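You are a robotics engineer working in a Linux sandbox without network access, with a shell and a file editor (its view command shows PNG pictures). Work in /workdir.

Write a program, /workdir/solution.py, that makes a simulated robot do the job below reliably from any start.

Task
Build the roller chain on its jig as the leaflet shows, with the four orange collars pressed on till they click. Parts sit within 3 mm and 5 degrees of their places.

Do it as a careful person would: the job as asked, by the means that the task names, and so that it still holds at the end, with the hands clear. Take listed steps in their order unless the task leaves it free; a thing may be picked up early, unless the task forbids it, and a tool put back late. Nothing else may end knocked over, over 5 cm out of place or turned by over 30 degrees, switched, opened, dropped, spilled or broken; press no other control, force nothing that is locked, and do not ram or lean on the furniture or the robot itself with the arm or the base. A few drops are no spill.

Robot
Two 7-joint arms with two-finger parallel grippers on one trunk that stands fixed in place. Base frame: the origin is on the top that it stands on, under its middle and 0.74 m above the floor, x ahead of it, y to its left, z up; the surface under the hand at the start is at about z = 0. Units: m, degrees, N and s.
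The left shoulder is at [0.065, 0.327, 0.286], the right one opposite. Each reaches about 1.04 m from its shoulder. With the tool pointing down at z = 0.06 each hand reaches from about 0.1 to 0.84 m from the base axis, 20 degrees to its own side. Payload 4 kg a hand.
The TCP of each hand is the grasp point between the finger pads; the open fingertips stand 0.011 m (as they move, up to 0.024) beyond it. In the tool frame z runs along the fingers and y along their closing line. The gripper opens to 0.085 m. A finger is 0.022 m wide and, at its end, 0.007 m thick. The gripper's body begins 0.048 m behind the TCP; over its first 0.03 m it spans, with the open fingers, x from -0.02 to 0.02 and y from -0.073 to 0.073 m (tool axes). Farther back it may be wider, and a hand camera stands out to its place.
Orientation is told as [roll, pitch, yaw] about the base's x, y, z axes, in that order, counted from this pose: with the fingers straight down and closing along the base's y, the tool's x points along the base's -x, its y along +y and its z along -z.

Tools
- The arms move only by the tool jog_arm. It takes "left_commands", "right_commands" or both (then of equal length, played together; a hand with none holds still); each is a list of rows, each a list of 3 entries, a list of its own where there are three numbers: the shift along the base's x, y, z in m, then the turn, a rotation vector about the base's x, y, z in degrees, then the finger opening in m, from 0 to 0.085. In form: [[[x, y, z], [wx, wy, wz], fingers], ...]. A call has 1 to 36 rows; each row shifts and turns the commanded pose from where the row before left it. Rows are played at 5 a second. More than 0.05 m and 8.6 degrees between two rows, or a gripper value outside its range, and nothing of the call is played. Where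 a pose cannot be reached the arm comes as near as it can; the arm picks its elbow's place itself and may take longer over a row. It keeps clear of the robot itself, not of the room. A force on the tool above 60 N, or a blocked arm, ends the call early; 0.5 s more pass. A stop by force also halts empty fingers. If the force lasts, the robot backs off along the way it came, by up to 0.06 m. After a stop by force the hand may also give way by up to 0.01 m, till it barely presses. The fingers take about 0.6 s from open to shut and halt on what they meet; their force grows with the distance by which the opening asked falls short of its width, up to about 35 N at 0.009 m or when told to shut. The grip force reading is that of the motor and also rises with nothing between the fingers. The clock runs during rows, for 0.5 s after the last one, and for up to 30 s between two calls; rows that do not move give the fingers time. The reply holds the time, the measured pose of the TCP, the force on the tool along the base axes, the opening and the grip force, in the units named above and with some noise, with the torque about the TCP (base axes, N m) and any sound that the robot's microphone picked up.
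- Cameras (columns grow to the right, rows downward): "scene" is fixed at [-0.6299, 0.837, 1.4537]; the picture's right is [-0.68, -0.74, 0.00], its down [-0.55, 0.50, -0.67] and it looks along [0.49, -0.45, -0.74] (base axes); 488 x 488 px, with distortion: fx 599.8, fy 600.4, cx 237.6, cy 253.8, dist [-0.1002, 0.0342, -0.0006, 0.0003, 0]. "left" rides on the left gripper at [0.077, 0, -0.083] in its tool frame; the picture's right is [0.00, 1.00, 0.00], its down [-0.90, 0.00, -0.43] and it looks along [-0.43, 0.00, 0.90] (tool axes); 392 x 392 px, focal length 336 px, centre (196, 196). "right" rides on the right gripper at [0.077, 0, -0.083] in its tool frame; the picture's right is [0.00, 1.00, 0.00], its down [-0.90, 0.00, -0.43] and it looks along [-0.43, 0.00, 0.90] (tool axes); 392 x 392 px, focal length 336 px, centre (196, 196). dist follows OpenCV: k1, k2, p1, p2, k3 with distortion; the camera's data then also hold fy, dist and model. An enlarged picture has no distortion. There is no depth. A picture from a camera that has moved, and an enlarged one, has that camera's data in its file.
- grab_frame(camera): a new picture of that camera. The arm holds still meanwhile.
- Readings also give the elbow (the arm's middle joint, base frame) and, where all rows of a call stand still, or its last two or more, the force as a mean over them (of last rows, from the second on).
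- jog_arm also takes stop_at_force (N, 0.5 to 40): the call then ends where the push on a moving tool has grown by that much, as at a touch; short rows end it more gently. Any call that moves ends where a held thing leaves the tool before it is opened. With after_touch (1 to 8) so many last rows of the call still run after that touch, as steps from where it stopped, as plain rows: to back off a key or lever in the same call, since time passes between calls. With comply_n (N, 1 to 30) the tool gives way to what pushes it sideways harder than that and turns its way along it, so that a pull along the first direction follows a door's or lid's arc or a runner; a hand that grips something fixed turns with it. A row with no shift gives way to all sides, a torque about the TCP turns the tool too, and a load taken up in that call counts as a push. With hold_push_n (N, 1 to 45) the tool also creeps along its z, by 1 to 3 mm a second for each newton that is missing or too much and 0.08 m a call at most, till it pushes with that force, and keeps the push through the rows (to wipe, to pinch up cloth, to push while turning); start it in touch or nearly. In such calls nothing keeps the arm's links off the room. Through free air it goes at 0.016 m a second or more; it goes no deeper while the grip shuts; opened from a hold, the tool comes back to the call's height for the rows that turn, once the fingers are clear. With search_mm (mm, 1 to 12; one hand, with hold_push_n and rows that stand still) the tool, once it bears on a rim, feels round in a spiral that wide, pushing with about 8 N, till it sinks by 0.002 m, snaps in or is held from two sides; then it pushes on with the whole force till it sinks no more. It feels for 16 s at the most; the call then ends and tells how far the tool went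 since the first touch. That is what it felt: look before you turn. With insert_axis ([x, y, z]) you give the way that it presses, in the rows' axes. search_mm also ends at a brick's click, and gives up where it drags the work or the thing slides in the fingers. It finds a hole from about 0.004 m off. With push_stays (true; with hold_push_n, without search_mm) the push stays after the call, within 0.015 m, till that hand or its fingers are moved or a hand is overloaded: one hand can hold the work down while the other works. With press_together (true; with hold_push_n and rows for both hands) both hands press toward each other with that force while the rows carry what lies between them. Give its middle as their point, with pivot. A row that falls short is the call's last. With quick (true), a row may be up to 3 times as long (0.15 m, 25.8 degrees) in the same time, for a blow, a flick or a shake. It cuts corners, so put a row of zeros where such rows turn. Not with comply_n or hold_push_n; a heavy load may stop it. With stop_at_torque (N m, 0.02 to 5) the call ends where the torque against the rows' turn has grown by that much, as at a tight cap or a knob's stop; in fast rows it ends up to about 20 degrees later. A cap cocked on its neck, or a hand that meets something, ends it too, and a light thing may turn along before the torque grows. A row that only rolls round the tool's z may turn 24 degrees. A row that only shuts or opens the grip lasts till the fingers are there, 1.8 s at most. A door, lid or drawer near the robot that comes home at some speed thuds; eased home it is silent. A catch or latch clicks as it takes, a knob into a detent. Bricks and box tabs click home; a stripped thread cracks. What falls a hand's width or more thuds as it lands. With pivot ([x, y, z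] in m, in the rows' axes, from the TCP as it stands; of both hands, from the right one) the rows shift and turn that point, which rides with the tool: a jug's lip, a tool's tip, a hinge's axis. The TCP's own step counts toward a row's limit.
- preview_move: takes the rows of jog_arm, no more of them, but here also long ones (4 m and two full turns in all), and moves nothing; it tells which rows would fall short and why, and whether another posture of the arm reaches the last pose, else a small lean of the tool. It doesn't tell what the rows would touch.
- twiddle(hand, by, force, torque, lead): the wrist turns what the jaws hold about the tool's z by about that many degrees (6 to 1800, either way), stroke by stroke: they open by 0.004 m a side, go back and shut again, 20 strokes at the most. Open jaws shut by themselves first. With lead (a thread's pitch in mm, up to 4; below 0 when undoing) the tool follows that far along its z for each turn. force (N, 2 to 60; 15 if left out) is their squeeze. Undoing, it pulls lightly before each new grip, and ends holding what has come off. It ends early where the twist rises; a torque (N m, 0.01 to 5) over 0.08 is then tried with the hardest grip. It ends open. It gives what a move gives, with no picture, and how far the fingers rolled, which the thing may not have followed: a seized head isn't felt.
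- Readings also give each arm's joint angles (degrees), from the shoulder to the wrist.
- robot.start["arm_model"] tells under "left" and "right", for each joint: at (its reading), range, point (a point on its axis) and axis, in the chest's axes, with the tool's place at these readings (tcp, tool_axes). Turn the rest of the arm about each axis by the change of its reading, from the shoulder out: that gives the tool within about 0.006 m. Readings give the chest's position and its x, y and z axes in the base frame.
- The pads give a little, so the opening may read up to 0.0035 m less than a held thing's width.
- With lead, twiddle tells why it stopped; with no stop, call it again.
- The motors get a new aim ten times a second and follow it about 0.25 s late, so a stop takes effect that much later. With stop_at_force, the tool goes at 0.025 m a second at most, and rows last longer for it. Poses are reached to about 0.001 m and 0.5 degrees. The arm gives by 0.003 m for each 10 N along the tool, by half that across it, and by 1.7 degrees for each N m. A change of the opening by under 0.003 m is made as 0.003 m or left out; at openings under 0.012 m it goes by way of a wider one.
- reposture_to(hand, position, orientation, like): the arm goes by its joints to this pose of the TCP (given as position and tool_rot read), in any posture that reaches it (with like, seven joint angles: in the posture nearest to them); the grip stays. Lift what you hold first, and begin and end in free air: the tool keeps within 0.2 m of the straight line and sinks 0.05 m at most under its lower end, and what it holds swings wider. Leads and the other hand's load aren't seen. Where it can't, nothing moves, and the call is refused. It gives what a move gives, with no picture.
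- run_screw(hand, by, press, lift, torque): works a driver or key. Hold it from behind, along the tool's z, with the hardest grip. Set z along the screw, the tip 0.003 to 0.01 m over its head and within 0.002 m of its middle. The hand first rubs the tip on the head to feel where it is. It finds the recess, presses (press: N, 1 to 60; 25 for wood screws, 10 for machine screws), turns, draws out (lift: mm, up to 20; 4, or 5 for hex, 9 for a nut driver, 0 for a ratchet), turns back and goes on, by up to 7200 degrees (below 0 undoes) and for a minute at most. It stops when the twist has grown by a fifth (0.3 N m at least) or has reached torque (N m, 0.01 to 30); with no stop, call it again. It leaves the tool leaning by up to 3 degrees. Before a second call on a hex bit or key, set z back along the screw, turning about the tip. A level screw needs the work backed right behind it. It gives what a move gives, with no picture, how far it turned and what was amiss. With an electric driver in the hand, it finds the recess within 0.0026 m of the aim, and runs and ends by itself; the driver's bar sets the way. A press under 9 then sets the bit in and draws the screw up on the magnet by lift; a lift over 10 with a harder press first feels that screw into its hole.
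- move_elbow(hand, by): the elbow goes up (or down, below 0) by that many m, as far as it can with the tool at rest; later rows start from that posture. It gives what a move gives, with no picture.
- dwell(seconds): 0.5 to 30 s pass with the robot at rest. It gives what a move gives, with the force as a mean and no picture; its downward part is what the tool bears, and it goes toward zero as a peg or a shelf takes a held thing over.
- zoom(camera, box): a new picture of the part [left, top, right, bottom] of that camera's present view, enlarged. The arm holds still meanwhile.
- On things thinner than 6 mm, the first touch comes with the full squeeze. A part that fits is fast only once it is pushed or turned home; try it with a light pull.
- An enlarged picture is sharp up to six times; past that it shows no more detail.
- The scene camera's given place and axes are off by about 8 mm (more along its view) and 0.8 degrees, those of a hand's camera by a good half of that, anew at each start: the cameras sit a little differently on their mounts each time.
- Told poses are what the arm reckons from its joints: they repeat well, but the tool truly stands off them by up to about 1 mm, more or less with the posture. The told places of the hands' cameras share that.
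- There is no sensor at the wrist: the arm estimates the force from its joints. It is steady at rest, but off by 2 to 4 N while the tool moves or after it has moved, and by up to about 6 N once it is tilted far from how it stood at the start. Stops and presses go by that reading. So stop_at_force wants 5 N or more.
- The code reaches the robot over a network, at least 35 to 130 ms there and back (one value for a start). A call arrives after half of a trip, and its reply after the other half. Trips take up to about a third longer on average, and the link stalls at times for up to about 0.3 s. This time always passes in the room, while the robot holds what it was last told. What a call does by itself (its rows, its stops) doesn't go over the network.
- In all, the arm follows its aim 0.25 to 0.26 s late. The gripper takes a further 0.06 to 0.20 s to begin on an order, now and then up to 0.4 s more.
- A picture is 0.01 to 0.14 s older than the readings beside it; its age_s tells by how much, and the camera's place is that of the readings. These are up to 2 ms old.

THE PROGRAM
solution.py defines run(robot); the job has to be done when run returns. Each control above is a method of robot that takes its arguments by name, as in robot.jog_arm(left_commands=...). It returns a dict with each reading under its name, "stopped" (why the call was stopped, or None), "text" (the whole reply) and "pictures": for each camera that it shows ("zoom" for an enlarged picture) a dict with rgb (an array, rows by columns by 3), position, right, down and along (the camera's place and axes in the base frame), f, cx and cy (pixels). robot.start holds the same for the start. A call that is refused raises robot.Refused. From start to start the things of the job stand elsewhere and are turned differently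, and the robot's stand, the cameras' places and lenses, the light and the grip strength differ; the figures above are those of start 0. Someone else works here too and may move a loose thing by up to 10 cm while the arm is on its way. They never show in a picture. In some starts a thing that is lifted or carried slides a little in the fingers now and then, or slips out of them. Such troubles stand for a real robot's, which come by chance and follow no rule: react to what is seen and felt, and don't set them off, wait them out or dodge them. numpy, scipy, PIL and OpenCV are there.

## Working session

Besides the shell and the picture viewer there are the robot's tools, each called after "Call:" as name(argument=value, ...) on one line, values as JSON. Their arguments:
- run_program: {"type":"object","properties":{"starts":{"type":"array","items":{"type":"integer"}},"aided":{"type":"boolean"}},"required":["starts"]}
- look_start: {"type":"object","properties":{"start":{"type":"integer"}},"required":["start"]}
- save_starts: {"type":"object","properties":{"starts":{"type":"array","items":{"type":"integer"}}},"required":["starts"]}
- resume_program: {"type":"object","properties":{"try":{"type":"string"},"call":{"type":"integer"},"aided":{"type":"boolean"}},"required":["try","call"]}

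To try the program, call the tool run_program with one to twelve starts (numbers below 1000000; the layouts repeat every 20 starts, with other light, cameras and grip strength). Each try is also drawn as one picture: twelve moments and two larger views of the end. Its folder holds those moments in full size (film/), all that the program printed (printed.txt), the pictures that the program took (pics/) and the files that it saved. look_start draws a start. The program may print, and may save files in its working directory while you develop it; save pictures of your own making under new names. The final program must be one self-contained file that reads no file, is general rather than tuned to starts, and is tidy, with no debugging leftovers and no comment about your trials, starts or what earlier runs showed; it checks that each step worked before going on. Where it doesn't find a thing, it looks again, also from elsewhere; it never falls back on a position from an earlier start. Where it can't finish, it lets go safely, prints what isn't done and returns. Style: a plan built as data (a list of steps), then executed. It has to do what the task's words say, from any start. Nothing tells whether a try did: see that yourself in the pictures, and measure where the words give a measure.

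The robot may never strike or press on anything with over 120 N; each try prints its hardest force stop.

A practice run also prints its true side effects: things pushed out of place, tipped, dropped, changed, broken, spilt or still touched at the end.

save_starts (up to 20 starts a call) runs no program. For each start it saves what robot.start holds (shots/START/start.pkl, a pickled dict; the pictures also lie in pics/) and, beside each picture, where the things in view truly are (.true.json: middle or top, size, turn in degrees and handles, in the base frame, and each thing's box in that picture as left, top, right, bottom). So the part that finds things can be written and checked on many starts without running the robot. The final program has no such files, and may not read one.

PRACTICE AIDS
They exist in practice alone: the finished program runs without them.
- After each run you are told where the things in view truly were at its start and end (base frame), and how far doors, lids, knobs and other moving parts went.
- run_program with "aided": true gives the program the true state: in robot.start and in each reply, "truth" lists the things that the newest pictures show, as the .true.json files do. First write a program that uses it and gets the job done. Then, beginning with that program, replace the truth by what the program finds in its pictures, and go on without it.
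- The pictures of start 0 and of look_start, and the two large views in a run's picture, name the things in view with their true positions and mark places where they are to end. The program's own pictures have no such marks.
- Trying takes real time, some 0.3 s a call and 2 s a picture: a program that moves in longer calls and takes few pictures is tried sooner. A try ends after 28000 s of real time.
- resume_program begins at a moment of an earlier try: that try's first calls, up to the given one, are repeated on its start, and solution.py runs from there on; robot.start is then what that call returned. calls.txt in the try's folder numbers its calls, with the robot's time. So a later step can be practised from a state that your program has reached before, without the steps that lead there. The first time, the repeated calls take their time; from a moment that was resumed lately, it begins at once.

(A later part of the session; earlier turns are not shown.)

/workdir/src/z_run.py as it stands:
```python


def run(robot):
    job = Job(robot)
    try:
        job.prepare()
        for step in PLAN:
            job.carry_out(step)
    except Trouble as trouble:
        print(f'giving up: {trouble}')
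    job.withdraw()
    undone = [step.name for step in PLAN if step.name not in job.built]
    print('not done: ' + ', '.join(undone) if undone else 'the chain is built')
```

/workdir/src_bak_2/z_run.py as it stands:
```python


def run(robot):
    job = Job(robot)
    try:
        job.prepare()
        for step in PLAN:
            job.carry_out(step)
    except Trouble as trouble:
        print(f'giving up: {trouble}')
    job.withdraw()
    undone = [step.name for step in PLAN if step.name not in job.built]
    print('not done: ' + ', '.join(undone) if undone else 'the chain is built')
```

```bash
cd /workdir; ls; ls runs | tail -20; wc -l src/*.py; cat mk.sh mkfinal.sh body.py; cat tmp/mc1.txt tmp/mc2.txt | tail -20; ps aux | grep python | head
```

```text
__pycache__
body.py
body_drop.py
body_exp.py
devlib.py
e1.py
e2.py
e3.py
ed.py
k2.py
kin.py
layouts.json
lg.sh
mk.sh
mkfinal.sh
mkres.py
mont.py
off.py
pics
plates_near.py
runs
shots
solution.py
src
src_bak_1
src_bak_2
start0
t1.py
t10.py
t11.py
t12.py
t13.py
t14.py
t15.py
t16.py
t17.py
t18.py
t19.py
t2.py
t20.py
t21.py
t22.py
t23.py
t24.py
t3.py
t4.py
t5.py
t6.py
t7.py
t8.py
t9.py
tmp
018_start28
018_start30
018_start33
018_start35
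018_start39
019_start22
019_start24
019_start25
019_start27
020_start16
020_start17
020_start18
020_start21
020_start23
020_start26
020_start28
020_start30
020_start33
020_start39
021_start33
   96 src/a_head.py
  159 src/b_shapes.py
  189 src/c_parts.py
  461 src/d_vision.py
   88 src/dev.py
  220 src/e_arm.py
  297 src/f_job.py
   27 src/g_plan.py
  466 src/h_work.py
   13 src/z_run.py
 2016 total
#!/bin/sh
cd /workdir && cat src/[a-y]_*.py src/dev.py ${1:-body.py} > solution.py && python3 -m py_compile solution.py && echo built
#!/bin/sh
cd /workdir && cat src/[a-y]_*.py src/z_run.py | grep -v '#dev$' > solution.py && python3 -m py_compile solution.py && awk 'length > 120 {print FILENAME": "FNR": "length}' solution.py && grep -n 'log(\|mm(\|truth' solution.py; wc -l solution.py; python3 -m pyflakes solution.py 2>/dev/null; echo built final
def run(robot):
    import resource, traceback
    robot = Spy(robot)
    job = Job(robot)
    rng = np.random.default_rng(int(abs(robot.start['left_joint angles'][0] * 10 + robot.start['right_joint angles'][1] * 1000)) + SEED + int(robot.start['pictures']['scene']['rgb'].sum()))
    fetch = job.fetch
    def faulty(step):
        fetch(step)
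        if step.name in drops:
            drops.remove(step.name)
            _N['drop'] = int(rng.integers(0, 14)), min(WIDE_OPEN, job.grip.width + 0.014)
    job.fetch = faulty
    drops = {step.name for step in PLAN if rng.random() < DROPS}
    try:
        job.prepare()
        for index, step in enumerate(PLAN):
            save_state(job, index)
            job.carry_out(step)
        log('DONE')
    except Trouble as t:
        log('TROUBLE', t); print('TROUBLE', t)
    except Exception:
        log('CRASH', traceback.format_exc()); print('CRASH')
    job.withdraw()
    log('rss', resource.getrusage(resource.RUSAGE_SELF).ru_maxrss // 1024, 'cpu', time.process_time())
SEED, DROPS = 0, 0.25
17 lower plate 1-2 0 [311.3, -292.3, 12.3] gap 4.8 outer plate -> 6.0 42 left <[311.3, -292.3, 34.7] y-138.0 l0.0 r0.0> (28.0, 0.0) 0
26 lower plate 1-2 0 [269.7, -5.1, 12.3] gap 8.7 outer plate -> 0.0 156 left <[269.7, -5.1, 34.7] y156.0 l0.0 r0.0> (28.0, 0.0) 0
28 pin 3 94 [281.6, 380.2, 26.0] gap 3.1 spike -> 22.0 162 left <[282.6, 379.9, 46.6] y162.0 l-6.0 r0.0> (12.0, 0.0) 1
26 collar 2 90 [130.7, 643.1, 19.9] gap 43.4 collar -> 2.0 138 left <[130.7, 643.1, 40.8] y-132.0 l0.0 r0.0> (9.0, 0.0) 0
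26 collar 2 0 [206.7, 668.4, 14.8] gap 42.3 collar -> 0.0 0 left <[206.7, 668.4, 36.2] y-165.0 l0.0 r0.0> (20.0, 0.0) 0
30 collar 3 90 [253.2, 440.7, 19.9] gap 53.6 collar -> 7.0 -54 left <[254.4, 441.6, 42.3] y-144.0 l-9.0 r0.0> (9.0, 0.0) 0
30 inner link 2-3 90 [309.9, -193.7, 14.1] gap 54.7 inner link -> 5.0 66 left <[309.9, -193.7, 25.5] y-114.0 l0.0 r0.0> (31.0, 0.0) 0
23 pin 3 94 [213.6, 491.6, 8.0] gap 35.7 collar -> 9.0 12 left <[221.9, 493.3, 28.2] y-168.0 l-9.0 r0.0> (12.0, 0.0) 0
28 lower plate 3-4 0 [231.4, -42.6, 12.3] gap 74.8 outer plate -> 3.0 12 right <[231.4, -42.6, 34.7] y-168.0 l0.0 r0.0> (28.0, 0.0) 0
23 pin 1 94 [290.2, 244.5, 8.0] gap 22.3 collar -> 5.0 -54 right <[296.1, 236.4, 26.8] y126.0 l0.0 r0.0> (12.0, 0.0) 0
28 pin 2 94 [263.9, 526.1, 8.0] gap 24.6 None -> 26.0 156 left <[263.4, 525.0, 24.4] y-114.0 l-6.0 r0.0> (48.0, 0.0) 4
16 inner link A-1 0 [381.7, -30.6, 15.8] gap 33.4 inner link -> 2.0 102 left <[381.7, -30.6, 25.7] y102.0 l0.0 r0.0> (28.0, 0.0) 0
28 pin 3 94 [235.5, 545.2, 18.0] gap 4.4 None -> 8.0 36 left <[242.8, 550.5, 37.8] y-144.0 l-6.0 r0.0> (12.0, 0.0) 0
21 upper plate 1-2 0 [329.5, -37.2, 2.3] gap 82.6 outer plate -> 2.0 84 left <[329.5, -37.2, 24.7] y-96.0 l0.0 r0.0> (28.0, 0.0) 0
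26 peg 1 90 [265.2, 539.7, 17.4] gap 9.4 None -> 25.0 168 left <[265.1, 539.1, 33.0] y-102.0 l-3.0 r0.0> (53.0, 0.0) 3
18 pin 1 94 [341.8, 587.4, 18.0] gap 9.4 None -> 23.0 102 left <[341.8, 587.4, 33.4] y-168.0 l0.0 r0.0> (48.0, 0.0) 3
39 upper plate 1-2 0 [369.8, 242.3, 2.3] gap 17.9 None -> 2.0 126 right <[369.8, 242.3, 24.7] y126.0 l0.0 r0.0> (28.0, 0.0) 0
39 pin 4 94 [295.5, 493.0, 8.0] gap 3.7 None -> 26.0 156 left <[295.0, 492.0, 24.4] y-114.0 l-6.0 r0.0> (48.0, 0.0) 4
16 peg 1 90 [390.4, 555.6, 7.4] gap 65.8 None -> 1.0 -48 left <[400.1, 544.9, 26.3] y132.0 l0.0 r0.0> (15.0, 0.0) 0
39 upper plate 3-4 0 [336.7, 216.3, 2.3] gap 1.2 None -> 5.0 144 right <[336.7, 216.3, 24.7] y144.0 l0.0 r0.0> (28.0, 0.0) 0
agent     6958  0.0  0.0   7696  3260 ?        S    14:45   0:00 timeout 500 python3 t24.py 3 400
agent     6959  0.0  0.0   7696  3288 ?        S    14:45   0:00 timeout 500 python3 t24.py 4 400
agent     7094  0.0  0.0   4320  2680 ?        S    14:52   0:00 grep python
```

```bash
cd /workdir; cat src/a_head.py src/b_shapes.py src/c_parts.py
```

```text
"""Builds the roller chain on its jig: pins, lower plates, inner links, upper plates, collars, pegs.

Parts are found and measured by fitting outline models to the hand cameras' pictures. Every part is
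measured before the grip, again in the fingers, and once more in its seat before the next step begins.
Lengths are in m and angles in degrees; the tables of shapes are in mm.
"""
import contextlib
import functools
import itertools
import math
from collections import namedtuple

import cv2
import numpy as np
from scipy.spatial.transform import Rotation

MM = 0.001
UP = np.array([0.0, 0.0, 1.0])


class Trouble(Exception):
    """A move or a check that failed; the step that met it may try again."""


class Unreached(Trouble):
    """The arm did not come to where it was sent."""


# ---------------------------------------------------------------- geometry

def turn(axis, degrees):
    """Rotation matrix about the axis 'x', 'y' or 'z'."""
    c, s = math.cos(math.radians(degrees)), math.sin(math.radians(degrees))
    return np.array({'x': [[1, 0, 0], [0, c, -s], [0, s, c]],
                     'y': [[c, 0, s], [0, 1, 0], [-s, 0, c]],
                     'z': [[c, -s, 0], [s, c, 0], [0, 0, 1]]}[axis], float)


def unit(v):
    return v / np.maximum(np.linalg.norm(v, axis=-1, keepdims=True), 1e-12)


def heading(v):
    return math.degrees(math.atan2(v[1], v[0]))


def level(yaw):
    """The horizontal unit vector with that heading."""
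    return turn('z', yaw)[:, 0]


def wrap(angle, period=360.0):
    return (angle + period / 2) % period - period / 2


def apart(a, b):
    """Horizontal distance."""
    return math.hypot(a[0] - b[0], a[1] - b[1])


class Pose:
    """A rigid placement: rotation matrix R and origin t."""

    def __init__(self, t=(0, 0, 0), R=None):
        self.t = np.array(t, float)
        self.R = np.eye(3) if R is None else np.array(R, float)

    def __mul__(self, other):
        return Pose(self.t + self.R @ other.t, self.R @ other.R)

    def __call__(self, points):
        return np.asarray(points) @ self.R.T + self.t

    def inverse(self):
        return Pose(-self.R.T @ self.t, self.R.T)

    def shifted(self, by):
        return Pose(self.t + by, self.R)

    def nudged(self, twist, axes):
        """Shifted by twist[:3] and turned about its origin by twist[3:] (radians), both in the given axes."""
        return Pose(self.t + axes @ twist[:3], Rotation.from_rotvec(axes @ twist[3:]).as_matrix() @ self.R)

    @property
    def yaw(self):
        return heading(self.R[:, 0])

    @property
    def tilt(self):
        return math.degrees(math.acos(np.clip(self.R[2, 2], -1, 1)))


def difference(start, goal):
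    """The shift and the rotation vector that lead from one pose to another."""
    return goal.t - start.t, Rotation.from_matrix(goal.R @ start.R.T).as_rotvec(degrees=True)


# ---------------------------------------------------------------- shapes

def block(z0, z1, r, hx=0.0, hy=0.0, x=0.0, y=0.0):
    """An upright prism on a rectangle of half sizes hx, hy grown by r: a cylinder, a link plate or a box."""
    return np.array([x, y, hx, hy, r, z0, z1]) * MM


def rim(z, r, hx=0.0, hy=0.0, x=0.0):
    """A level edge with the outline of a block."""
    return block(z, z, r, hx, hy, x)


def rim_points(shape, spacing):
    """Points and tangents along a rim."""
    x, y, hx, hy, r, z, _ = shape
    points, tangents = [], []
    corners = np.array([[hx, hy], [-hx, hy], [-hx, -hy], [hx, -hy]])
    for k in range(4):
        n = max(3, round(r * math.pi / 2 / spacing)) if r else 0
        a = (k + (np.arange(n) + 0.5) / max(n, 1)) * math.pi / 2
        points.append(corners[k] + r * np.c_[np.cos(a), np.sin(a)])
        tangents.append(np.c_[-np.sin(a), np.cos(a)])
        side = corners[(k + 1) % 4] - corners[k]
        n = round(np.linalg.norm(side) / spacing / 2)
        share = (np.arange(n)[:, None] + 0.5) / max(n, 1)
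        points.append(corners[k] + r * level(90 * (k + 1))[:2] + share * side)
        tangents.append(np.tile(unit(side), (n, 1)))
    points, tangents = np.vstack(points) + (x, y), np.vstack(tangents)
    return np.c_[points, np.full(len(points), z)], np.c_[tangents, np.zeros(len(points))]


def flank_points(shape, eye, spacing):
    """Points and tangents along the two upright lines where a block's side turns away from the eye."""
    x, y, hx, hy, r, z0, z1 = shape
    corners = np.array([[hx, hy], [-hx, hy], [-hx, -hy], [hx, -hy]]) + (x, y) - eye[:2]
    reach = np.linalg.norm(corners, axis=1)
    n = int((z1 - z0) / spacing / 1.5)
    if n < 2 or reach.min() < r + 2 * MM:
        return np.zeros((0, 3)), np.zeros((0, 3))
    middle = math.atan2(y - eye[1], x - eye[0])
    bearing = wrap(np.arctan2(corners[:, 1], corners[:, 0]) - middle, 2 * math.pi)
    points = []
    for sign in (1, -1):
        graze = bearing + sign * np.arcsin(r / reach)
        k = np.argmax(sign * graze)
        foot = eye[:2] + math.sqrt(reach[k] ** 2 - r * r) * level(math.degrees(middle + graze[k]))[:2]
        points.append(np.c_[np.tile(foot, (n, 1)), z0 + (np.arange(n) + 0.5) / n * (z1 - z0)])
    return np.vstack(points), np.tile(UP, (2 * n, 1))


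def outside(flat, shape):
    """Signed level distance of points from a block's outline."""
    x, y, hx, hy, r = shape[:5]
    beyond = np.abs(flat - (x, y)) - (hx, hy)
    return np.linalg.norm(beyond.clip(0), axis=-1) + beyond.max(-1).clip(None, 0) - r


class Shape:
    """Solid blocks, and the rims and flanks that show as edges in a picture."""

    def __init__(self, blocks, rims=(), flanks=(), spacing=1.2 * MM):
        self.blocks, self.rims, self.flanks, self.spacing = list(blocks), list(rims), list(flanks), spacing
        sampled = [rim_points(shape, spacing) for shape in rims] or [(np.zeros((0, 3)),) * 2]
        self.points, self.tangents = (np.vstack(part) for part in zip(*sampled))
        extents = np.array([[b[0] + s * (b[2] + b[4]), b[1] + s * (b[3] + b[4]), b[5 if s < 0 else 6]]
                            for b in self.blocks for s in (-1, 1)])
        self.corners = np.array(list(itertools.product(*zip(extents.min(0), extents.max(0)))))
        self.middle, self.size = self.corners.mean(0), np.ptp(self.corners, axis=0)

    @classmethod
    def of(cls, members):
        """One shape made of several, each given with its place."""
        return cls(*([item + (x, y, 0, 0, 0, z, z) for shape, (x, y, z) in members for item in getattr(shape, name)]
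                     for name in ('blocks', 'rims', 'flanks')), spacing=0.8 * MM)

    def edges(self, eye):
        parts = [(self.points, self.tangents)] + [flank_points(b, eye, self.spacing) for b in self.flanks]
        return tuple(np.vstack(part) for part in zip(*parts))

    def hides(self, points, eye, grow):
        """Which points lie behind the blocks, grown by so much, as seen from the eye."""
        hidden = np.zeros(len(points), bool)
        rays = eye - points
        rays[np.abs(rays) < 1e-9] = 1e-9
        for shape in self.blocks:
            x, y, hx, hy, r, z0, z1 = shape
            low = np.array([x - hx - r, y - hy - r, z0]) - grow
            high = np.array([x + hx + r, y + hy + r, z1]) + grow
            a, b = (low - points) / rays, (high - points) / rays
            enter, leave = np.minimum(a, b).max(1).clip(0), np.maximum(a, b).min(1).clip(None, 1)
            k = np.flatnonzero((enter < leave) & ~hidden)
            if len(k):
                steps = enter[k, None] + (leave - enter)[k, None] * np.linspace(0.02, 0.98, 9)
                hidden[k] = outside(points[k, None, :2] + steps[..., None] * rays[k, None, :2], shape).min(1) < grow
        return hidden

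    def distances(self, points):
        """How far the points are from the blocks; below zero for those inside."""
        heights = points[:, 2]
        return np.min([np.maximum(outside(points[:, :2], b), np.maximum(b[5] - heights, heights - b[6]))
                       for b in self.blocks], axis=0)

    def skin(self):
        """Points on the sides of the blocks, closer together on the thin ones."""
        points = []
        for shape in self.blocks:
            spacing = np.clip(min(shape[2:4]) + shape[4], 4 * MM, 12 * MM)
            ring = rim_points(shape, spacing / 2)[0]
            for z in np.linspace(shape[5], shape[6], 2 + int((shape[6] - shape[5]) / spacing)):
                points.append(np.c_[ring[:, :2], np.full(len(ring), z)])
        return np.vstack(points)


Body = namedtuple('Body', 'shape pose')
PAD = 11 * MM  # half the width of a finger


def clearance(body, others):
    """Least distance between a body and the others."""
    points = body.pose(body.shape.skin)
    return min((other.shape.distances(other.pose.inverse()(points)).min() for other in others), default=math.inf)


def height_range(body):
    heights = body.pose(body.shape.skin)[:, 2]
    return heights.min(), heights.max()


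def fingertip(opening):
    """How far the fingertips stand beyond the TCP."""
    return 0.024 - 0.057 + math.sqrt(0.057 ** 2 - (opening / 2 - 0.006) ** 2)


@functools.lru_cache(maxsize=None)
def hand_shape(opening_mm, with_fingers, with_palm):
    """In the tool frame: the fingers, and the palm, which is the gripper's body with the camera and the wrist."""
    half, tip = opening_mm / 2, fingertip(opening_mm * MM) / MM
    finger_blocks = [part for s in (1, -1) for part in (
        block(tip - 40, tip, 0.5, PAD / MM - 0.5, 3.4, y=s * (half + 3.9)),
        block(tip - 46, tip - 6, 0.5, 8.5, 3, y=s * (half + 10.5)),
        block(-80, tip - 40, 2, 15, 16, y=s * (half + 18)))]
    palm_blocks = [block(-100, -46, 4, 15, min(73, half + 52)), block(-350, -97, 46),
                   block(-125, -80, 3, 11, 17, x=-42), block(-120, -82, 3, 27, 19, x=68),
                   block(-220, -128, 10, 12, 36, x=58)]
    return Shape(finger_blocks * with_fingers + palm_blocks * with_palm)


def fingers(tool, opening):
    return Body(hand_shape(round(opening / MM), True, False), tool)


def palm(tool):
    return Body(hand_shape(40, False, True), tool)


def hand(tool, opening):
    return Body(hand_shape(round(opening / MM), True, True), tool)


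# ---------------------------------------------------------------- the things of the job

def is_dim(r, g, b):
    return (np.maximum(np.maximum(r, g), b) < 105) & (g < 1.25 * r + 12)


def is_dark(r, g, b):
    return is_dim(r, g, b) & (r < 1.3 * b + 12)


def is_orange(r, g, b):
    return (r > 1.33 * g) & (r > 1.6 * b) & (r > 55)


def is_blue(r, g, b):
    return (b > 1.3 * g) & (b > 1.5 * r) & (b > 50)


def is_brass(r, g, b):
    golden, glaring = (g > 0.68 * r) & (g > 1.8 * b), (g > 0.86 * r) & ((g > 1.3 * b) | (g > 205))
    return (r > 0.85 * g) & (g > 55) & (golden | glaring)


def is_steel(r, g, b):
    return (r > 0.68 * np.maximum(g, b)) & (b > 0.75 * r) & (g > 50)


def is_paper(r, g, b):
    return (r > 0.78 * np.maximum(g, b)) & (b > 0.72 * r) & (g > 125)


def is_wood(r, g, b):
    return (r > 1.1 * g) & (g > 1.1 * b)


def is_table(r, g, b):
    return (r < 0.72 * g) & (g > 35)


def ring(radius, z, count=8):
    return np.array([radius * level(360 * k / count) + z * UP for k in range(count)]) * MM


def row(z):
    return np.array([[x, y, z] for x in (-12, 0, 12) for y in (-7, 7)]) * MM


def stalk(z0, z1):
    return np.linspace(z0 * UP, z1 * UP, 6) * MM


def ears(z):
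    return np.array([[x, 0, z] for x in (-8.5, -7.5, 7.5, 8.5)]) * MM


class Kind:
    """A kind of part, with its origin in the middle of its foot and its own x along its length.

    marks: colour tests, each with the spots that pass it; lying_marks, if other, when the part is on its side.
    rests: heights of the foot where it is laid out. tilts: about its x, at which it can rest on the table.
    widths: across its x and y, and its z if it can be gripped that way.
    points: where it can be gripped, the best first. depth: how far the fingertips go beyond such a point.
    """

    def __init__(self, name, shape, marks, rests, tilts=(0,), widths=(0, 0), points=(), depth=0, lying_marks=None):
        self.name, self.shape, self.tilts = name, shape, tilts
        self.marks, self.lying_marks = marks, lying_marks or marks
        self.rests, self.widths, self.points, self.depth = (np.array(v) * MM for v in (rests, widths, points, depth))
        self.round = widths[0] == widths[1]
        self.height = shape.size[2]


PIN = Kind('pin', Shape(
    [block(0, 3.2, 5.9), block(3.3, 4.4, 9.4), block(4.4, 47.1, 5.9), block(48, 48, 0)],
    [rim(0, 5.2), rim(0, 3), rim(4.3, 9.52), rim(4.6, 6), rim(47.1, 6), rim(48, 5.2), rim(48, 3.03), rim(47.35, 2.45),
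     rim(3.1, 9.52)],
    [block(6, 43, 6)], spacing=MM),
    [(is_dark, ring(7.8, 4.5))], rests=(10, 0), tilts=(0, 94, 180), widths=(12, 12),
    points=[(0, 0, 34), (0, 0, 22)], depth=14, lying_marks=[(is_steel, stalk(10, 40)), (is_dim, ears(3.7))])
PLATE = Kind('outer plate', Shape(
    [block(0, 4, 13.5, 25)],
    [rim(4, 13.7, 25), rim(4, 6.5, x=25), rim(4, 6.5, x=-25)], spacing=1.6 * MM),
    [(is_brass, row(4))], rests=(20, 10, 0), widths=(77.5, 28),
    points=[(0, 0, 2), (18, 0, 2), (-18, 0, 2)], depth=5)
LINK = Kind('inner link', Shape(
    [block(0, 4.3, 13.8, 25), block(27.3, 30.9, 13.8, 25), block(4, 28, 13, x=25), block(4, 28, 13, x=-25)],
    [rim(30.9, 13.9, 25), rim(30.85, 6.6, x=25), rim(30.85, 6.6, x=-25), rim(0.5, 13.85, 25), rim(27.3, 13.82, 25),
     rim(4.3, 13.7, x=25), rim(4.3, 13.7, x=-25)],
    [block(5, 26.5, 13.5, x=25), block(5, 26.5, 13.5, x=-25)], spacing=1.6 * MM),
    [(is_dark, row(30))], rests=(0, 10), tilts=(0, 90), widths=(78, 28, 31),
    points=[(0, 0, 15), (18, 0, 15), (-18, 0, 15)], depth=13)
COLLAR = Kind('collar', Shape(
    [block(0, 8.3, 9.9), block(8.3, 9, 9.3)],
    [rim(9, 9.42), rim(8.34, 10), rim(0.5, 10), rim(9, 4.37), rim(0, 6.95), rim(0, 9.5)],
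    [block(0.5, 8.3, 10)]),
    [(is_orange, ring(7, 6))], rests=(10, 0), tilts=(0, 90, 180), widths=(20, 20), points=[(0, 0, 4.5)], depth=3.3)
PEG = Kind('peg', Shape(
    [block(0, 23, 2.2), block(23, 50.9, 7.4), block(50.9, 53, 5.9)],
    [rim(53, 6), rim(50.9, 7.5), rim(22.9, 7.5)],
    [block(24, 50, 7.5), block(2, 22, 2.2)]),
    [(is_blue, ring(4.5, 44))], rests=(13,), tilts=(90, 180), widths=(15, 15),
    points=[(0, 0, 41), (0, 0, 31)], depth=13)
POST = Kind('post', Shape(
    [block(0, 8.8, 11.9), block(8.8, 15.5, 5.6), block(15.5, 21, 3.7)],
    [rim(8.85, 12.05), rim(21, 3.74), rim(8.85, 5.7)],
    [block(9, 15.5, 5.68), block(0.5, 8.5, 12)]), [(is_steel, ring(9, 8.8))], rests=(18,))
SPIKE = Kind('spike', Shape(
    [block(0, 13, 2.2), block(13, 17.2, 0.7)],
    [rim(17.2, 0.77), rim(0.2, 2.3)], [block(0.5, 13, 2.27)], spacing=0.5 * MM),
    [(is_steel, ring(1, 8))], rests=(18,))
PARTS = (PIN, PLATE, LINK, COLLAR, PEG)

TRAY_TOP = 10 * MM
PEG_HOLDER = Shape([block(0, 36, 0, 55, 14)])
JIG_TOP = 18 * MM
JIG_BAR = Shape([block(0, 18, 0, 160, 32)])
FIXTURES = {'post A': (POST, -125), 'spike 1': (SPIKE, -75), 'spike 2': (SPIKE, -25),
            'spike 3': (SPIKE, 25), 'spike 4': (SPIKE, 75), 'post B': (POST, 125)}
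JIG_PEGS = Shape.of([(kind.shape, (along * MM, 0, JIG_TOP)) for kind, along in FIXTURES.values()])

STAND_WIDTH, STAND_SLANT = 0.42, 55
STAND_FACE = Shape([block(-12, 0, 0, 150, 212, x=150)])
STAND_BACK = Shape([block(0, 245, 0, 15, 212, x=185), block(0, 10, 0, 100, 212, x=100)])


class Part(namedtuple('Part', 'kind pose')):
    """One part in its place."""

    @property
    def shape(self):
        return self.kind.shape

    @property
    def middle(self):
        return self.pose(self.shape.middle)

    @property
    def foot(self):
        return height_range(self)[0]

    @property
    def upright(self):
        return self.pose.tilt < 5

    @property
    def lying(self):
        return 45 < self.pose.tilt < 135

    @property
    def marks(self):
        marks = self.kind.lying_marks if self.lying else self.kind.marks
        return [(colour, self.pose(spots)) for colour, spots in marks]

    def shifted(self, by):
        return Part(self.kind, self.pose.shifted(by))

    def resting_on(self, z):
        return self.shifted((z - self.foot) * UP)

    def turned(self, R):
        """Turned about its middle."""
        return Part(self.kind, Pose(self.middle, R) * Pose(-self.middle) * self.pose)

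    def reversed(self):
        """In the same place, with head and foot changed over."""
        return Part(self.kind, self.pose * Pose(self.kind.height * UP, turn('x', 180)))


def stances(kind, tilt, floor):
    """The part at that tilt on a floor, with its middle over the origin, at each yaw that makes a difference."""
    part = Part(kind, Pose(R=turn('x', tilt)))
    part = part.shifted(-part.middle).resting_on(floor)
    yaws = range(0, 180, 6) if not kind.round else range(0, 360, 6) if part.lying else [0]
    return [Part(kind, Pose(R=turn('z', yaw)) * part.pose) for yaw in yaws]


def overlap(part, other):
    """Whether two parts cover the same ground, so that only one of them can be real."""
    hulls = [cv2.convexHull((p.pose(p.shape.skin)[:, :2] / MM).astype(np.float32)) for p in (part, other)]
    return cv2.intersectConvexConvex(*hulls)[0] > 0.15 * min(map(cv2.contourArea, hulls))


def clash(part, other):
    """Whether a part that seems to show is only another view of a known one, or would reach into it."""
    if part.kind is other.kind and apart(part.middle, other.middle) < 0.008:
        return abs(part.middle[2] - other.middle[2]) < 0.02
    return (other.shape.distances((other.pose.inverse() * part.pose)(part.shape.skin)) < -1.5 * MM).mean() > 0.08
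```

```bash
cd /workdir; cat src/d_vision.py
```

```text
# ---------------------------------------------------------------- vision

Fit = namedtuple('Fit', 'pose score count')

FOCAL, PIXELS = 336.1, 392
CELL = 5 * MM
CAMERA_ON_TOOL = Pose((0.077, 0, -0.083), turn('y', -25.5) @ turn('z', 90))


class Sight:
    """What a hand camera at some place can see past its own fingers."""

    def __init__(self, tool, mount, opening, focal=FOCAL, centre=(PIXELS / 2, PIXELS / 2)):
        self.tool, self.fingers = tool, fingers(tool, opening + 2.4 * MM)
        self.focal, self.centre = focal, np.array(centre) - 0.5
        self.set_mount(mount)

    def set_mount(self, mount):
        """Places the camera: the mount is how it sits off its nominal place on the tool."""
        self.camera = self.tool * CAMERA_ON_TOOL * mount

    def project(self, points):
        local = self.camera.inverse()(points)
        depth = np.maximum(local[..., 2], 1e-3)
        return self.centre + self.focal * local[..., :2] / depth[..., None], depth

    def ray(self, pixels):
        flat = (np.asarray(pixels, float) - self.centre) / self.focal
        return np.concatenate([flat, np.ones_like(flat[..., :1])], axis=-1) @ self.camera.R.T

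    def at_height(self, pixels, z):
        ray = self.ray(pixels)
        return self.camera.t + ray * ((z - self.camera.t[2]) / np.minimum(ray[..., 2:], -1e-3))

    def clear(self, points, others=(), margin=3):
        """Which points are in the picture and hidden neither by the fingers nor by the other bodies."""
        pixels, depth = self.project(points)
        clear = (depth > 0.02) & (pixels.min(1) > margin) & (pixels.max(1) < PIXELS - 1 - margin)
        for body, grow in [(self.fingers, 1.2 * MM)] + [(other, -0.1 * MM) for other in others]:
            back = body.pose.inverse()
            clear[clear] = ~body.shape.hides(back(points[clear]), back(self.camera.t), grow)
        return clear

    def outline(self, body, others=()):
        """The body's visible edge points: places, pixels, unit normals in the picture, depths."""
        points, tangents = body.shape.edges(body.pose.inverse()(self.camera.t))
        points, tangents = body.pose(points), tangents @ body.pose.R.T
        keep = self.clear(points, [body, *others])
        points, tangents = points[keep], tangents[keep]
        pixels, depth = self.project(points)
        along = unit(self.project(points + 1e-4 * tangents)[0] - pixels)
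        return points, pixels, np.c_[-along[:, 1], along[:, 0]], depth


class View(Sight):
    """A hand camera's picture."""

    def __init__(self, picture, mount, tcp, opening):
        axes = np.column_stack([picture['right'], picture['down'], picture['along']])
        tool = Pose(tcp, Rotation.from_matrix(axes).as_matrix() @ CAMERA_ON_TOOL.R.T)
        super().__init__(tool, mount, opening, picture['f'], (picture['cx'], picture['cy']))
        rgb = np.asarray(picture['rgb'], np.float32)
        self.rgb = cv2.GaussianBlur(rgb, (0, 0), 0.8)
        self.smooth = cv2.GaussianBlur(20 * np.sqrt(rgb + 12), (0, 0), 0.8)
        self.fields = {}

    def colours(self, points):
        """Red, green and blue where the points show."""
        return self.sample(self.rgb, self.project(points)[0]).T

    def sample(self, image, pixels):
        flat = pixels.reshape(len(pixels), -1, 2).astype(np.float32)
        values = cv2.remap(image, flat[..., 0], flat[..., 1], cv2.INTER_LINEAR, borderMode=cv2.BORDER_REPLICATE)
        return values.reshape(*pixels.shape[:-1], -1)

    def edge_offsets(self, pixels, normals, width):
        """For each point, the offset in pixels to the likeliest edge along its normal, and that edge's weight."""
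        reach = math.ceil(width) + 2
        steps = np.arange(-reach, reach + 1.0)
        tangents = np.c_[normals[:, 1], -normals[:, 0]]
        line = pixels[:, None] + steps[:, None] * normals[:, None]
        profile = sum(self.sample(self.smooth, line + k * tangents[:, None]) for k in (-1.5, 0, 1.5)) / 3
        slope = np.linalg.norm(profile[:, 2:] - profile[:, :-2], axis=2) / 2
        before, here, after = slope[:, :-2], slope[:, 1:-1], slope[:, 2:]
        steps = steps[2:-2]
        merit = np.sqrt(here) * ((here >= before) & (here > after)) * np.exp(-(steps / width) ** 2)
        rows, best = np.arange(len(pixels)), merit.argmax(1)
        a, b, c = before[rows, best], here[rows, best], after[rows, best]
        offsets = steps[best] + (0.5 * (a - c) / np.minimum(a - 2 * b + c, -1e-6)).clip(-0.5, 0.5)
        return offsets, (merit.max(1) > 0) * b ** 2 / (b ** 2 + 4.0 ** 2)

    def field(self, shrink):
        """Edge directions as doubled angles, of length up to 1, in the picture shrunk by a whole factor."""
        if shrink not in self.fields:
            side = PIXELS // shrink
            small = cv2.resize(self.smooth[:side * shrink, :side * shrink], (side, side), interpolation=cv2.INTER_AREA)
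            dx, dy = (cv2.Sobel(small, cv2.CV_32F, *order, scale=1 / 8) for order in ((1, 0), (0, 1)))
            xx, yy, xy = (dx * dx).sum(2), (dy * dy).sum(2), (dx * dy).sum(2)
            field = np.dstack([xx - yy, 2 * xy]) / (xx + yy + 5.0 ** 2)[..., None]
            self.fields[shrink] = cv2.GaussianBlur(field, (0, 0), 0.6)
        return self.fields[shrink]


def doubled(normals):
    return np.c_[normals[:, 0] ** 2 - normals[:, 1] ** 2, 2 * normals[:, 0] * normals[:, 1]]


def balance(normals):
    """Weights, 1 on average, with which the edges of each direction count about the same in all."""
    weights = 1 / (0.1 + ((normals @ (normals.T @ normals / len(normals))) * normals).sum(1))
    return weights / weights.mean()


def sweep(view, shape, poses, reach, others=(), slide=UP, least=0.1):
    """Tries the poses at all shifts up to reach, square to slide; returns the peaks (merit, pose), best first."""
    found = []
    for pose in poses:
        points, pixels, normals, depth = view.outline(Body(shape, pose), others)
        if len(points) < 12:
            continue
        scale = view.focal / depth.mean()
        shrink = max(1, round(scale * shape.spacing / 2))
        span = math.ceil(reach * scale / shrink)
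        cells = np.round((pixels + 0.5) / shrink - 0.5).astype(int)
        low, high = cells.min(0), cells.max(0) + 1
        template = np.zeros((*(high - low)[::-1], 2), np.float32)
        np.add.at(template, tuple((cells - low).T[::-1]), doubled(normals) * balance(normals)[:, None] / (len(points) + 8))
        field = np.pad(view.field(shrink), ((span, span + 2), (span, span + 2), (0, 0)))
        merit = cv2.matchTemplate(field[low[1]:high[1] + 2 * span, low[0]:high[0] + 2 * span], template, cv2.TM_CCORR)
        window = np.ones((2 * round(8 * MM * scale / shrink) + 1,) * 2, np.uint8)
        v, u = np.nonzero((merit > least) & (merit >= cv2.dilate(merit, window)))
        middle = points.mean(0)
        rays = view.ray(view.project(middle)[0] + shrink * np.c_[u - span, v - span])
        moved = view.camera.t + rays * ((middle - view.camera.t) @ slide / (rays @ slide))[:, None]
        found += [(value, pose.shifted(place - middle)) for value, place in zip(merit[v, u], moved)]
    return sorted(found, key=lambda item: -item[0])


def edge_equations(view, body, others, width):
    """One equation for each edge point: place, its pull per m of shift, offset in m, weight and agreement."""
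    points, pixels, normals, depth = view.outline(body, others)
    if len(points) == 0:
        return points, points, depth, depth, depth
    scale = view.focal / depth
    window = max(1.8, width * scale.mean())
    offsets, strength = view.edge_offsets(pixels, normals, window)
    slant = (normals * (pixels - view.centre)).sum(1) / view.focal
    pull = np.c_[normals, -slant] @ view.camera.R.T
    weight = strength / (1 + (offsets / (0.45 * window)) ** 2) ** 2
    aligned = (view.sample(view.field(1), pixels + offsets[:, None] * normals) * doubled(normals)).sum(1) > 0.05
    agreement = balance(normals) * strength * aligned / (1 + (offsets / np.maximum(1.0, 0.28 * MM * scale)) ** 4)
    return points, pull, offsets / scale, weight, agreement


def twist_rows(points, pull, origin, axes):
    return np.c_[pull @ axes, np.cross(points - origin, pull) @ axes]


def spread(shift, angle):
    """How far a pose is expected to be off: three shifts in mm and three turns in degrees."""
    return np.r_[np.array(shift) * MM, np.radians(angle)]


EDGE_NOISE = 0.25 * MM
WIDTHS = (1.5 * MM, 1.0 * MM, 0.7 * MM, 0.5 * MM, 0.35 * MM, 0.35 * MM)
STANDING = spread((10, 10, 0.4), (0.1, 0.1, 10))
SPOTTED = spread((10, 10, 2), (0.1, 0.1, 10))
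GLIMPSED = spread((10, 10, 3), (4, 4, 10))
FALLEN = spread((10, 10, 10), (6, 6, 10))
IN_HAND = spread((2.5, 0.7, 5), (1, 5, 1))


def refine(views, shape, pose, sigma=STANDING, others=(), axes=np.eye(3), widths=WIDTHS):
    """Fits a shape's edges to the pictures' edges; the score is the share of them that was found."""
    total, agreement = np.zeros(6), []
    for width in widths:
        parts = [edge_equations(view, Body(shape, pose), others, width) for view in views]
        points, pull, offset, weight, agreement = (np.concatenate(part) for part in zip(*parts))
        rows = twist_rows(points, pull, pose.t, axes)
        weighted = rows.T * weight / EDGE_NOISE ** 2
        step = np.linalg.solve(weighted @ rows + np.diag(sigma ** -2), weighted @ offset - total / sigma ** 2)
        total += step
        pose = pose.nudged(step, axes)
    return Fit(pose, sum(agreement) / (len(agreement) + 5), len(agreement))


def shows(view, marks, others=()):
    """Whether, for each mark, most of the spots that are in sight have its colour."""
    seen = [(colour, spots[view.clear(spots, others)]) for colour, spots in marks]
    return all(len(spots) > 1 and colour(*view.colours(spots)).mean() >= 0.5 for colour, spots in seen)


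def along_ray(view, part, rise):
    """The part so much higher, on the same line of sight."""
    return part.shifted(view.at_height(view.project(part.middle)[0], part.middle[2] + rise) - part.middle)


def set_down(view, part, height):
    """The part as it fits the view best with its lowest point at a known height."""
    pose = along_ray(view, part, height - part.foot).pose
    return Part(part.kind, refine([view], part.shape, pose, STANDING).pose)


def on_tray(view, part):
    """Whether the wood of a tray shows round the part."""
    skin = part.pose(part.shape.skin)
    ground = (skin + 0.008 * unit((skin - part.middle) * (1, 1, 0))) * (1, 1, 0) + TRAY_TOP * UP
    ground = ground[view.clear(ground, [part])]
    return len(ground) > 0 and is_wood(*view.colours(ground)).mean() > 0.4


def scan(view, models, others=(), sigma=SPOTTED, least=0.58):
    """The parts that a picture shows, as (score, part), best first. The models are one stance at its yaws."""
    tile, kind = PIXELS // 4, models[0].kind
    colour, spots = models[0].marks[0]
    wanted = colour(*view.rgb.transpose(2, 0, 1))
    peaks = []
    for u, v in itertools.product(range(0, PIXELS, tile), repeat=2):
        rows, columns = np.nonzero(wanted[v:v + tile, u:u + tile])
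        places = view.at_height(np.c_[columns + u, rows + v][::1 + len(rows) // 200], spots[:, 2].mean())
        places = places[view.clear(places, others)] * (1, 1, 0)
        if len(places) >= 8:
            low, high = places.min(0), places.max(0)
            poses = [model.pose.shifted((low + high) / 2) for model in models]
            peaks += sweep(view, kind.shape, poses, (high - low).max() / 2 + 0.012, least=least / 2)
    found, tried = [], []
    for _, pose in sorted(peaks, key=lambda item: -item[0]):
        part = Part(kind, pose)
        if sum(apart(part.middle, place) < 0.016 for place in tried) < 4 and shows(view, part.marks[:1], others):
            tried.append(part.middle)
            fit = refine([view], kind.shape, pose, sigma, others)
            part = Part(kind, fit.pose)
            if fit.score > least and fit.count > 0.25 * len(kind.shape.points) and shows(view, part.marks, others):
                found.append((fit.score, part))
                tried += [part.middle] * 2
    return sorted(found, key=lambda item: -item[0])


def locate(views, shape, poses, reach, sigma, others=(), axes=np.eye(3)):
    """The best fit that begins near one of the poses, of which the first is the likeliest."""
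    def merit(fit):
        shift, twist = difference(poses[0], fit.pose)
        surprise = np.linalg.norm(np.r_[shift @ axes, np.radians(twist) @ axes] / sigma)
        return fit.score - 0.02 * min(surprise, 3)

    peaks = sweep(views[-1], shape, poses, reach, others, axes[:, 2])
    fits = [refine(views, shape, pose, sigma, others, axes) for pose in poses[:1] + [pose for _, pose in peaks[:5]]]
    fits += [refine(views, shape, max(fits, key=merit).pose, sigma, others, axes)]
    return max(fits, key=merit)


def laid_out(views, others):
    """The parts that stand upright on the table or on a tray, as (score, part), best first."""
    stands = [(kind, kind.rests[0]) for kind in PARTS] + [(PLATE, 4 * MM)]
    found = [(score, set_down(view, part, max(kind.rests) if on_tray(view, part) else 0))
             for view in views for kind, floor in stands for score, part in scan(view, stances(kind, 0, floor), others)]
    return sorted(found, key=lambda item: -item[0])


def glimpses(views, kind, floors, known, others):
    """What may be parts of a kind beside the known ones, however they lie, the likeliest first."""
    found = []
    for view, tilt, floor in itertools.product(views, {0, *kind.tilts}, floors):
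        for score, part in scan(view, stances(kind, tilt, floor), others, GLIMPSED, 0.42):
            if not any(clash(along_ray(view, part, other.middle[2] - part.middle[2]), other)
                       for other in known if other.kind is kind and apart(other.middle, part.middle) < 0.1):
                found.append((score, part))
    parts = []
    for _, part in sorted(found, key=lambda item: -item[0]):
        if all(apart(part.middle, other.middle) > 0.015 for other in parts):
            parts.append(part)
    return parts


def plausible(views, part, known):
    """Whether a fitted part is in full view, has its colours, and reaches neither into the table nor into others."""
    return (part.foot > -5 * MM and not any(clash(part, other) for other in known)
            and all(view.clear(part.pose(part.shape.skin)).mean() > 0.8 for view in views)
            and any(shows(view, part.marks, known) for view in views))


def identify(view, glimpse, floors, known):
    """The readings (score, part) of what lies near a glimpsed part, in any stance and on any floor, best first."""
    kind, pixel = glimpse.kind, view.project(glimpse.middle)[0]
    rocks = [turn('x', a) @ turn('y', b) for a, b in itertools.product((0, -8, 8, -16, 16), repeat=2)]

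    def merit(fit):
        return fit.score * plausible([view], Part(kind, fit.pose), known)

    found = []
    for tilt in {0, *kind.tilts}:
        rough = []
        slopes = (0, -13, 13) if kind.height > 0.04 and tilt % 180 else (0,)
        for floor, slope in itertools.product(floors, slopes):
            models = stances(kind, tilt + slope, floor)
            place = view.at_height(pixel, models[0].middle[2]) * (1, 1, 0)
            peaks = sweep(view, kind.shape, [model.pose.shifted(place) for model in models], 0.025)
            rough += [refine([view], kind.shape, pose, FALLEN, known) for _, pose in peaks[:8]]
        for fit in sorted(rough, key=lambda fit: -merit(fit) - fit.score)[:2]:
            fits = [fit]
            for _ in range(2):
                poses = [Part(kind, fits[-1].pose).turned(R).pose for R in rocks]
                fits.append(locate([view], kind.shape, poses, 0.005, FALLEN, known))
            found += [max(((merit(fit), Part(kind, fit.pose)) for fit in fits), key=lambda item: item[0])]
    return sorted(found, key=lambda item: -item[0])


def triangulate(views, parts, known):
    """The part that fits all the views best, with its score, of those that the first view suggests."""
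    def fitted(part):
        fit = refine(views, part.shape, part.pose, FALLEN, known)
        return fit.score, Part(part.kind, fit.pose)

    found = [fitted(along_ray(views[0], part, rise * MM)) for part in parts for rise in range(-12, 13, 3)]
    for _, part in sorted(found, key=lambda item: -item[0])[:3]:
        options = [option for option in (part, part.reversed()) if part.kind.round or option.pose.tilt < 110]
        found += [fitted(option.turned(turn(axis, angle))) for option in options
                  for axis, angle in (('x', 0), ('x', -6), ('x', 6), ('y', -6), ('y', 6))]
    ranked = sorted(found, key=lambda item: -item[0])
    return next((item for item in ranked if plausible(views, item[1], known)), (0, None))


def locate_held(view, part, point):
    """Where a part is that was gripped at a point and may have slid and tipped between the fingers."""
    def search(pose, reach, pitches, slides, rolls=(0,)):
        pivot = Pose(pose(point), view.tool.R)
        poses = [pivot * Pose(z * MM * UP, turn('y', pitch) @ turn('x', roll)) * pivot.inverse() * pose
                 for pitch, z, roll in itertools.product(*(sorted(v, key=abs) for v in (pitches, slides, rolls)))]
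        return locate([view], part.shape, poses, reach, IN_HAND, axes=view.tool.R)

    near = 0.008, range(-8, 9, 2), range(-3, 13, 3)
    nearer = 0.004, range(-5, 6), np.arange(-4.5, 5, 1.5)
    far = 0.02, range(-48, 49, 3), range(-12, 21, 4)
    askew = 0.008, range(-8, 9, 4), range(-4, 9, 4), range(-27, 28, 3)
    best = Fit(part.pose, 0, 0)
    for extent in (near, nearer, far, nearer, askew, nearer):
        fit = search(best.pose if extent is nearer else part.pose, *extent)
        best = max(best, fit, key=lambda fit: fit.score)
        if best.score > 0.7:
            break
    return best


def on_plumb_line(view, part, point, place):
    """The part moved along its line of sight toward the upright through the place where its point was gripped.

    One picture tells a small part's distance poorly, and a part that slides in the fingers slides down.
    """
    ray, doubt = unit(part.pose(point) - view.camera.t), 30 * MM ** 2 / part.shape.size[0]
    shift = ray[:2] @ (place - part.pose(point))[:2] / (ray[:2] @ ray[:2] + (0.5 * MM / doubt) ** 2)
    return part.shifted(shift * ray) if abs(shift) < 3 * MM else part


def survey_grid():
    x, y = np.mgrid[0.1:0.8:CELL, -0.7:0.9:CELL]
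    return np.dstack([x, y, np.zeros(x.shape)])


def covered(views, colour):
    """A map of the table: where any of the views shows that colour."""
    grid = survey_grid()
    points, found = grid.reshape(-1, 3), np.zeros(grid[..., 0].size, bool)
    for view in views:
        seen = view.clear(points)
        found[seen] |= colour(*view.colours(points[seen]))
    return found.reshape(grid.shape[:2])


class Ground:
    """Where the table is bare."""

    def __init__(self, views):
        bare = cv2.medianBlur(covered(views, is_table).astype(np.uint8), 3)
        self.grid = survey_grid()
        self.rooms = cv2.distanceTransform(np.pad(bare, 1), cv2.DIST_L2, 5)[1:-1, 1:-1] * CELL

    def room(self, points):
        """How far the bare table reaches round the points."""
        cells = np.round((points - self.grid[0, 0])[:, :2] / CELL).astype(int)
        return self.rooms[tuple(cells.clip(0, np.array(self.rooms.shape) - 1).T)]

    def spots(self, room):
        """Places with at least so much bare table round them, well spread, the roomiest first."""
        places = self.grid[::2, ::2].reshape(-1, 3)
        places, spots = places[self.room(places) >= room], []
        for place in places[np.argsort(-self.room(places).clip(0, 2 * room), kind='stable')]:
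            if all(apart(place, spot) > 0.07 for spot in spots):
                spots.append(place)
        return spots


def find_stand(views):
    """The leaflet on its stand, as two bodies, from the corners of the paper that the views show on the table."""
    mask = (covered(views, is_paper) & ~covered(views, is_table)).astype(np.uint8)
    mask = cv2.morphologyEx(mask, cv2.MORPH_CLOSE, np.ones((3, 3), np.uint8))
    mask = cv2.morphologyEx(mask, cv2.MORPH_OPEN, np.ones((3, 3), np.uint8))
    count, labels = cv2.connectedComponents(mask)
    best, stand = 0.08, []
    for label in range(1, count):
        cells = survey_grid()[labels == label]
        left, right = (cells[np.argmax(side * cells[:, 1] - cells[:, 0])] for side in (1, -1))
        if len(cells) > 200 and abs(apart(left, right) - STAND_WIDTH) < best:
            best = abs(apart(left, right) - STAND_WIDTH)
            foot = Pose((left + right) / 2, turn('z', heading(left - right) - 90))
            stand = [Body(STAND_FACE, foot * Pose(R=turn('y', -STAND_SLANT))), Body(STAND_BACK, foot)]
    return stand


def find_holder(parts):
    """The block in which the pegs stand, if a pair of them is among the parts."""
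    pegs = [part.pose.t for part in parts if part.kind is PEG and part.upright]
    return [Body(PEG_HOLDER, Pose((a + b) / 2 * (1, 1, 0), turn('z', heading(a - b))))
            for a, b in itertools.combinations(pegs, 2) if abs(apart(a, b) - 0.07) < 0.01]


def jig_parts(pose):
    """The posts and spikes of a jig whose middle stands on the table at that pose."""
    return {name: Part(kind, pose * Pose((along * MM, 0, JIG_TOP))) for name, (kind, along) in FIXTURES.items()}


def find_jig(views):
    """The jig, as the pair of posts that has the right distance and the bar beneath it; None if there is none."""
    posts = [(score, post, view) for view in views for score, post in scan(view, stances(POST, 0, JIG_TOP))]
    best, jig = 0.0, None
    for (score_a, a, view_a), (score_b, b, view_b) in itertools.combinations(posts, 2):
        if abs(apart(a.pose.t, b.pose.t) - 0.25) < 0.02:
            pose = Pose((a.pose.t + b.pose.t) / 2 * (1, 1, 0), turn('z', heading(a.pose.t - b.pose.t)))
            line = pose(np.array([[x, 0, 18] for x in range(-150, 151, 10)]) * MM)
            steel = np.concatenate([is_steel(*view.colours(line[view.clear(line)])) for view in (view_a, view_b)])
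            merit = (score_a + score_b) * steel.mean() ** 2
            if steel.mean() > 0.5 and merit > best:
                best, jig = merit, pose
    return jig


def fit_mount(views, jig):
    """The camera's mount and the jig's pose, from views of the jig that were taken with the nominal mount."""
    heights = [jig.shifted(z * MM * UP) for z in (0, -5, 5, -10, 10)]
    loose = spread((10, 10, 10), (0.1, 0.1, 3))
    seen = [locate([view], JIG_PEGS, heights, 0.025, loose).pose for view in views]
    sigma = np.r_[spread((20, 20, 0.3), (0.01, 0.01, 3)), spread((8, 8, 8), (0.6, 0.6, 0.6))]
    mount, total = Pose(), np.zeros(12)
    for width in (0.5 * MM,) * 2 + WIDTHS:
        normal, target, scores = np.diag(sigma ** -2), -total / sigma ** 2, []
        for view, apparent in zip(views, seen):
            points, pull, offset, weight, agreement = edge_equations(view, Body(JIG_PEGS, apparent), (), width)
            offset = offset + (pull * (points - (jig * apparent.inverse())(points))).sum(1)
            rows = np.c_[twist_rows(points, pull, jig.t, np.eye(3)),
                         -twist_rows(points, pull, view.camera.t, view.tool.R @ CAMERA_ON_TOOL.R)]
            weighted = rows.T * weight / EDGE_NOISE ** 2
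            normal, target = normal + weighted @ rows, target + weighted @ offset
            scores.append(sum(agreement) / (len(agreement) + 5))
        step = np.linalg.solve(normal, target)
        total += step
        jig, mount = jig.nudged(step[:6], np.eye(3)), mount.nudged(step[6:], np.eye(3))
        for view in views:
            view.set_mount(mount)
        seen = [jig] * len(views)
    return mount, jig, scores
```

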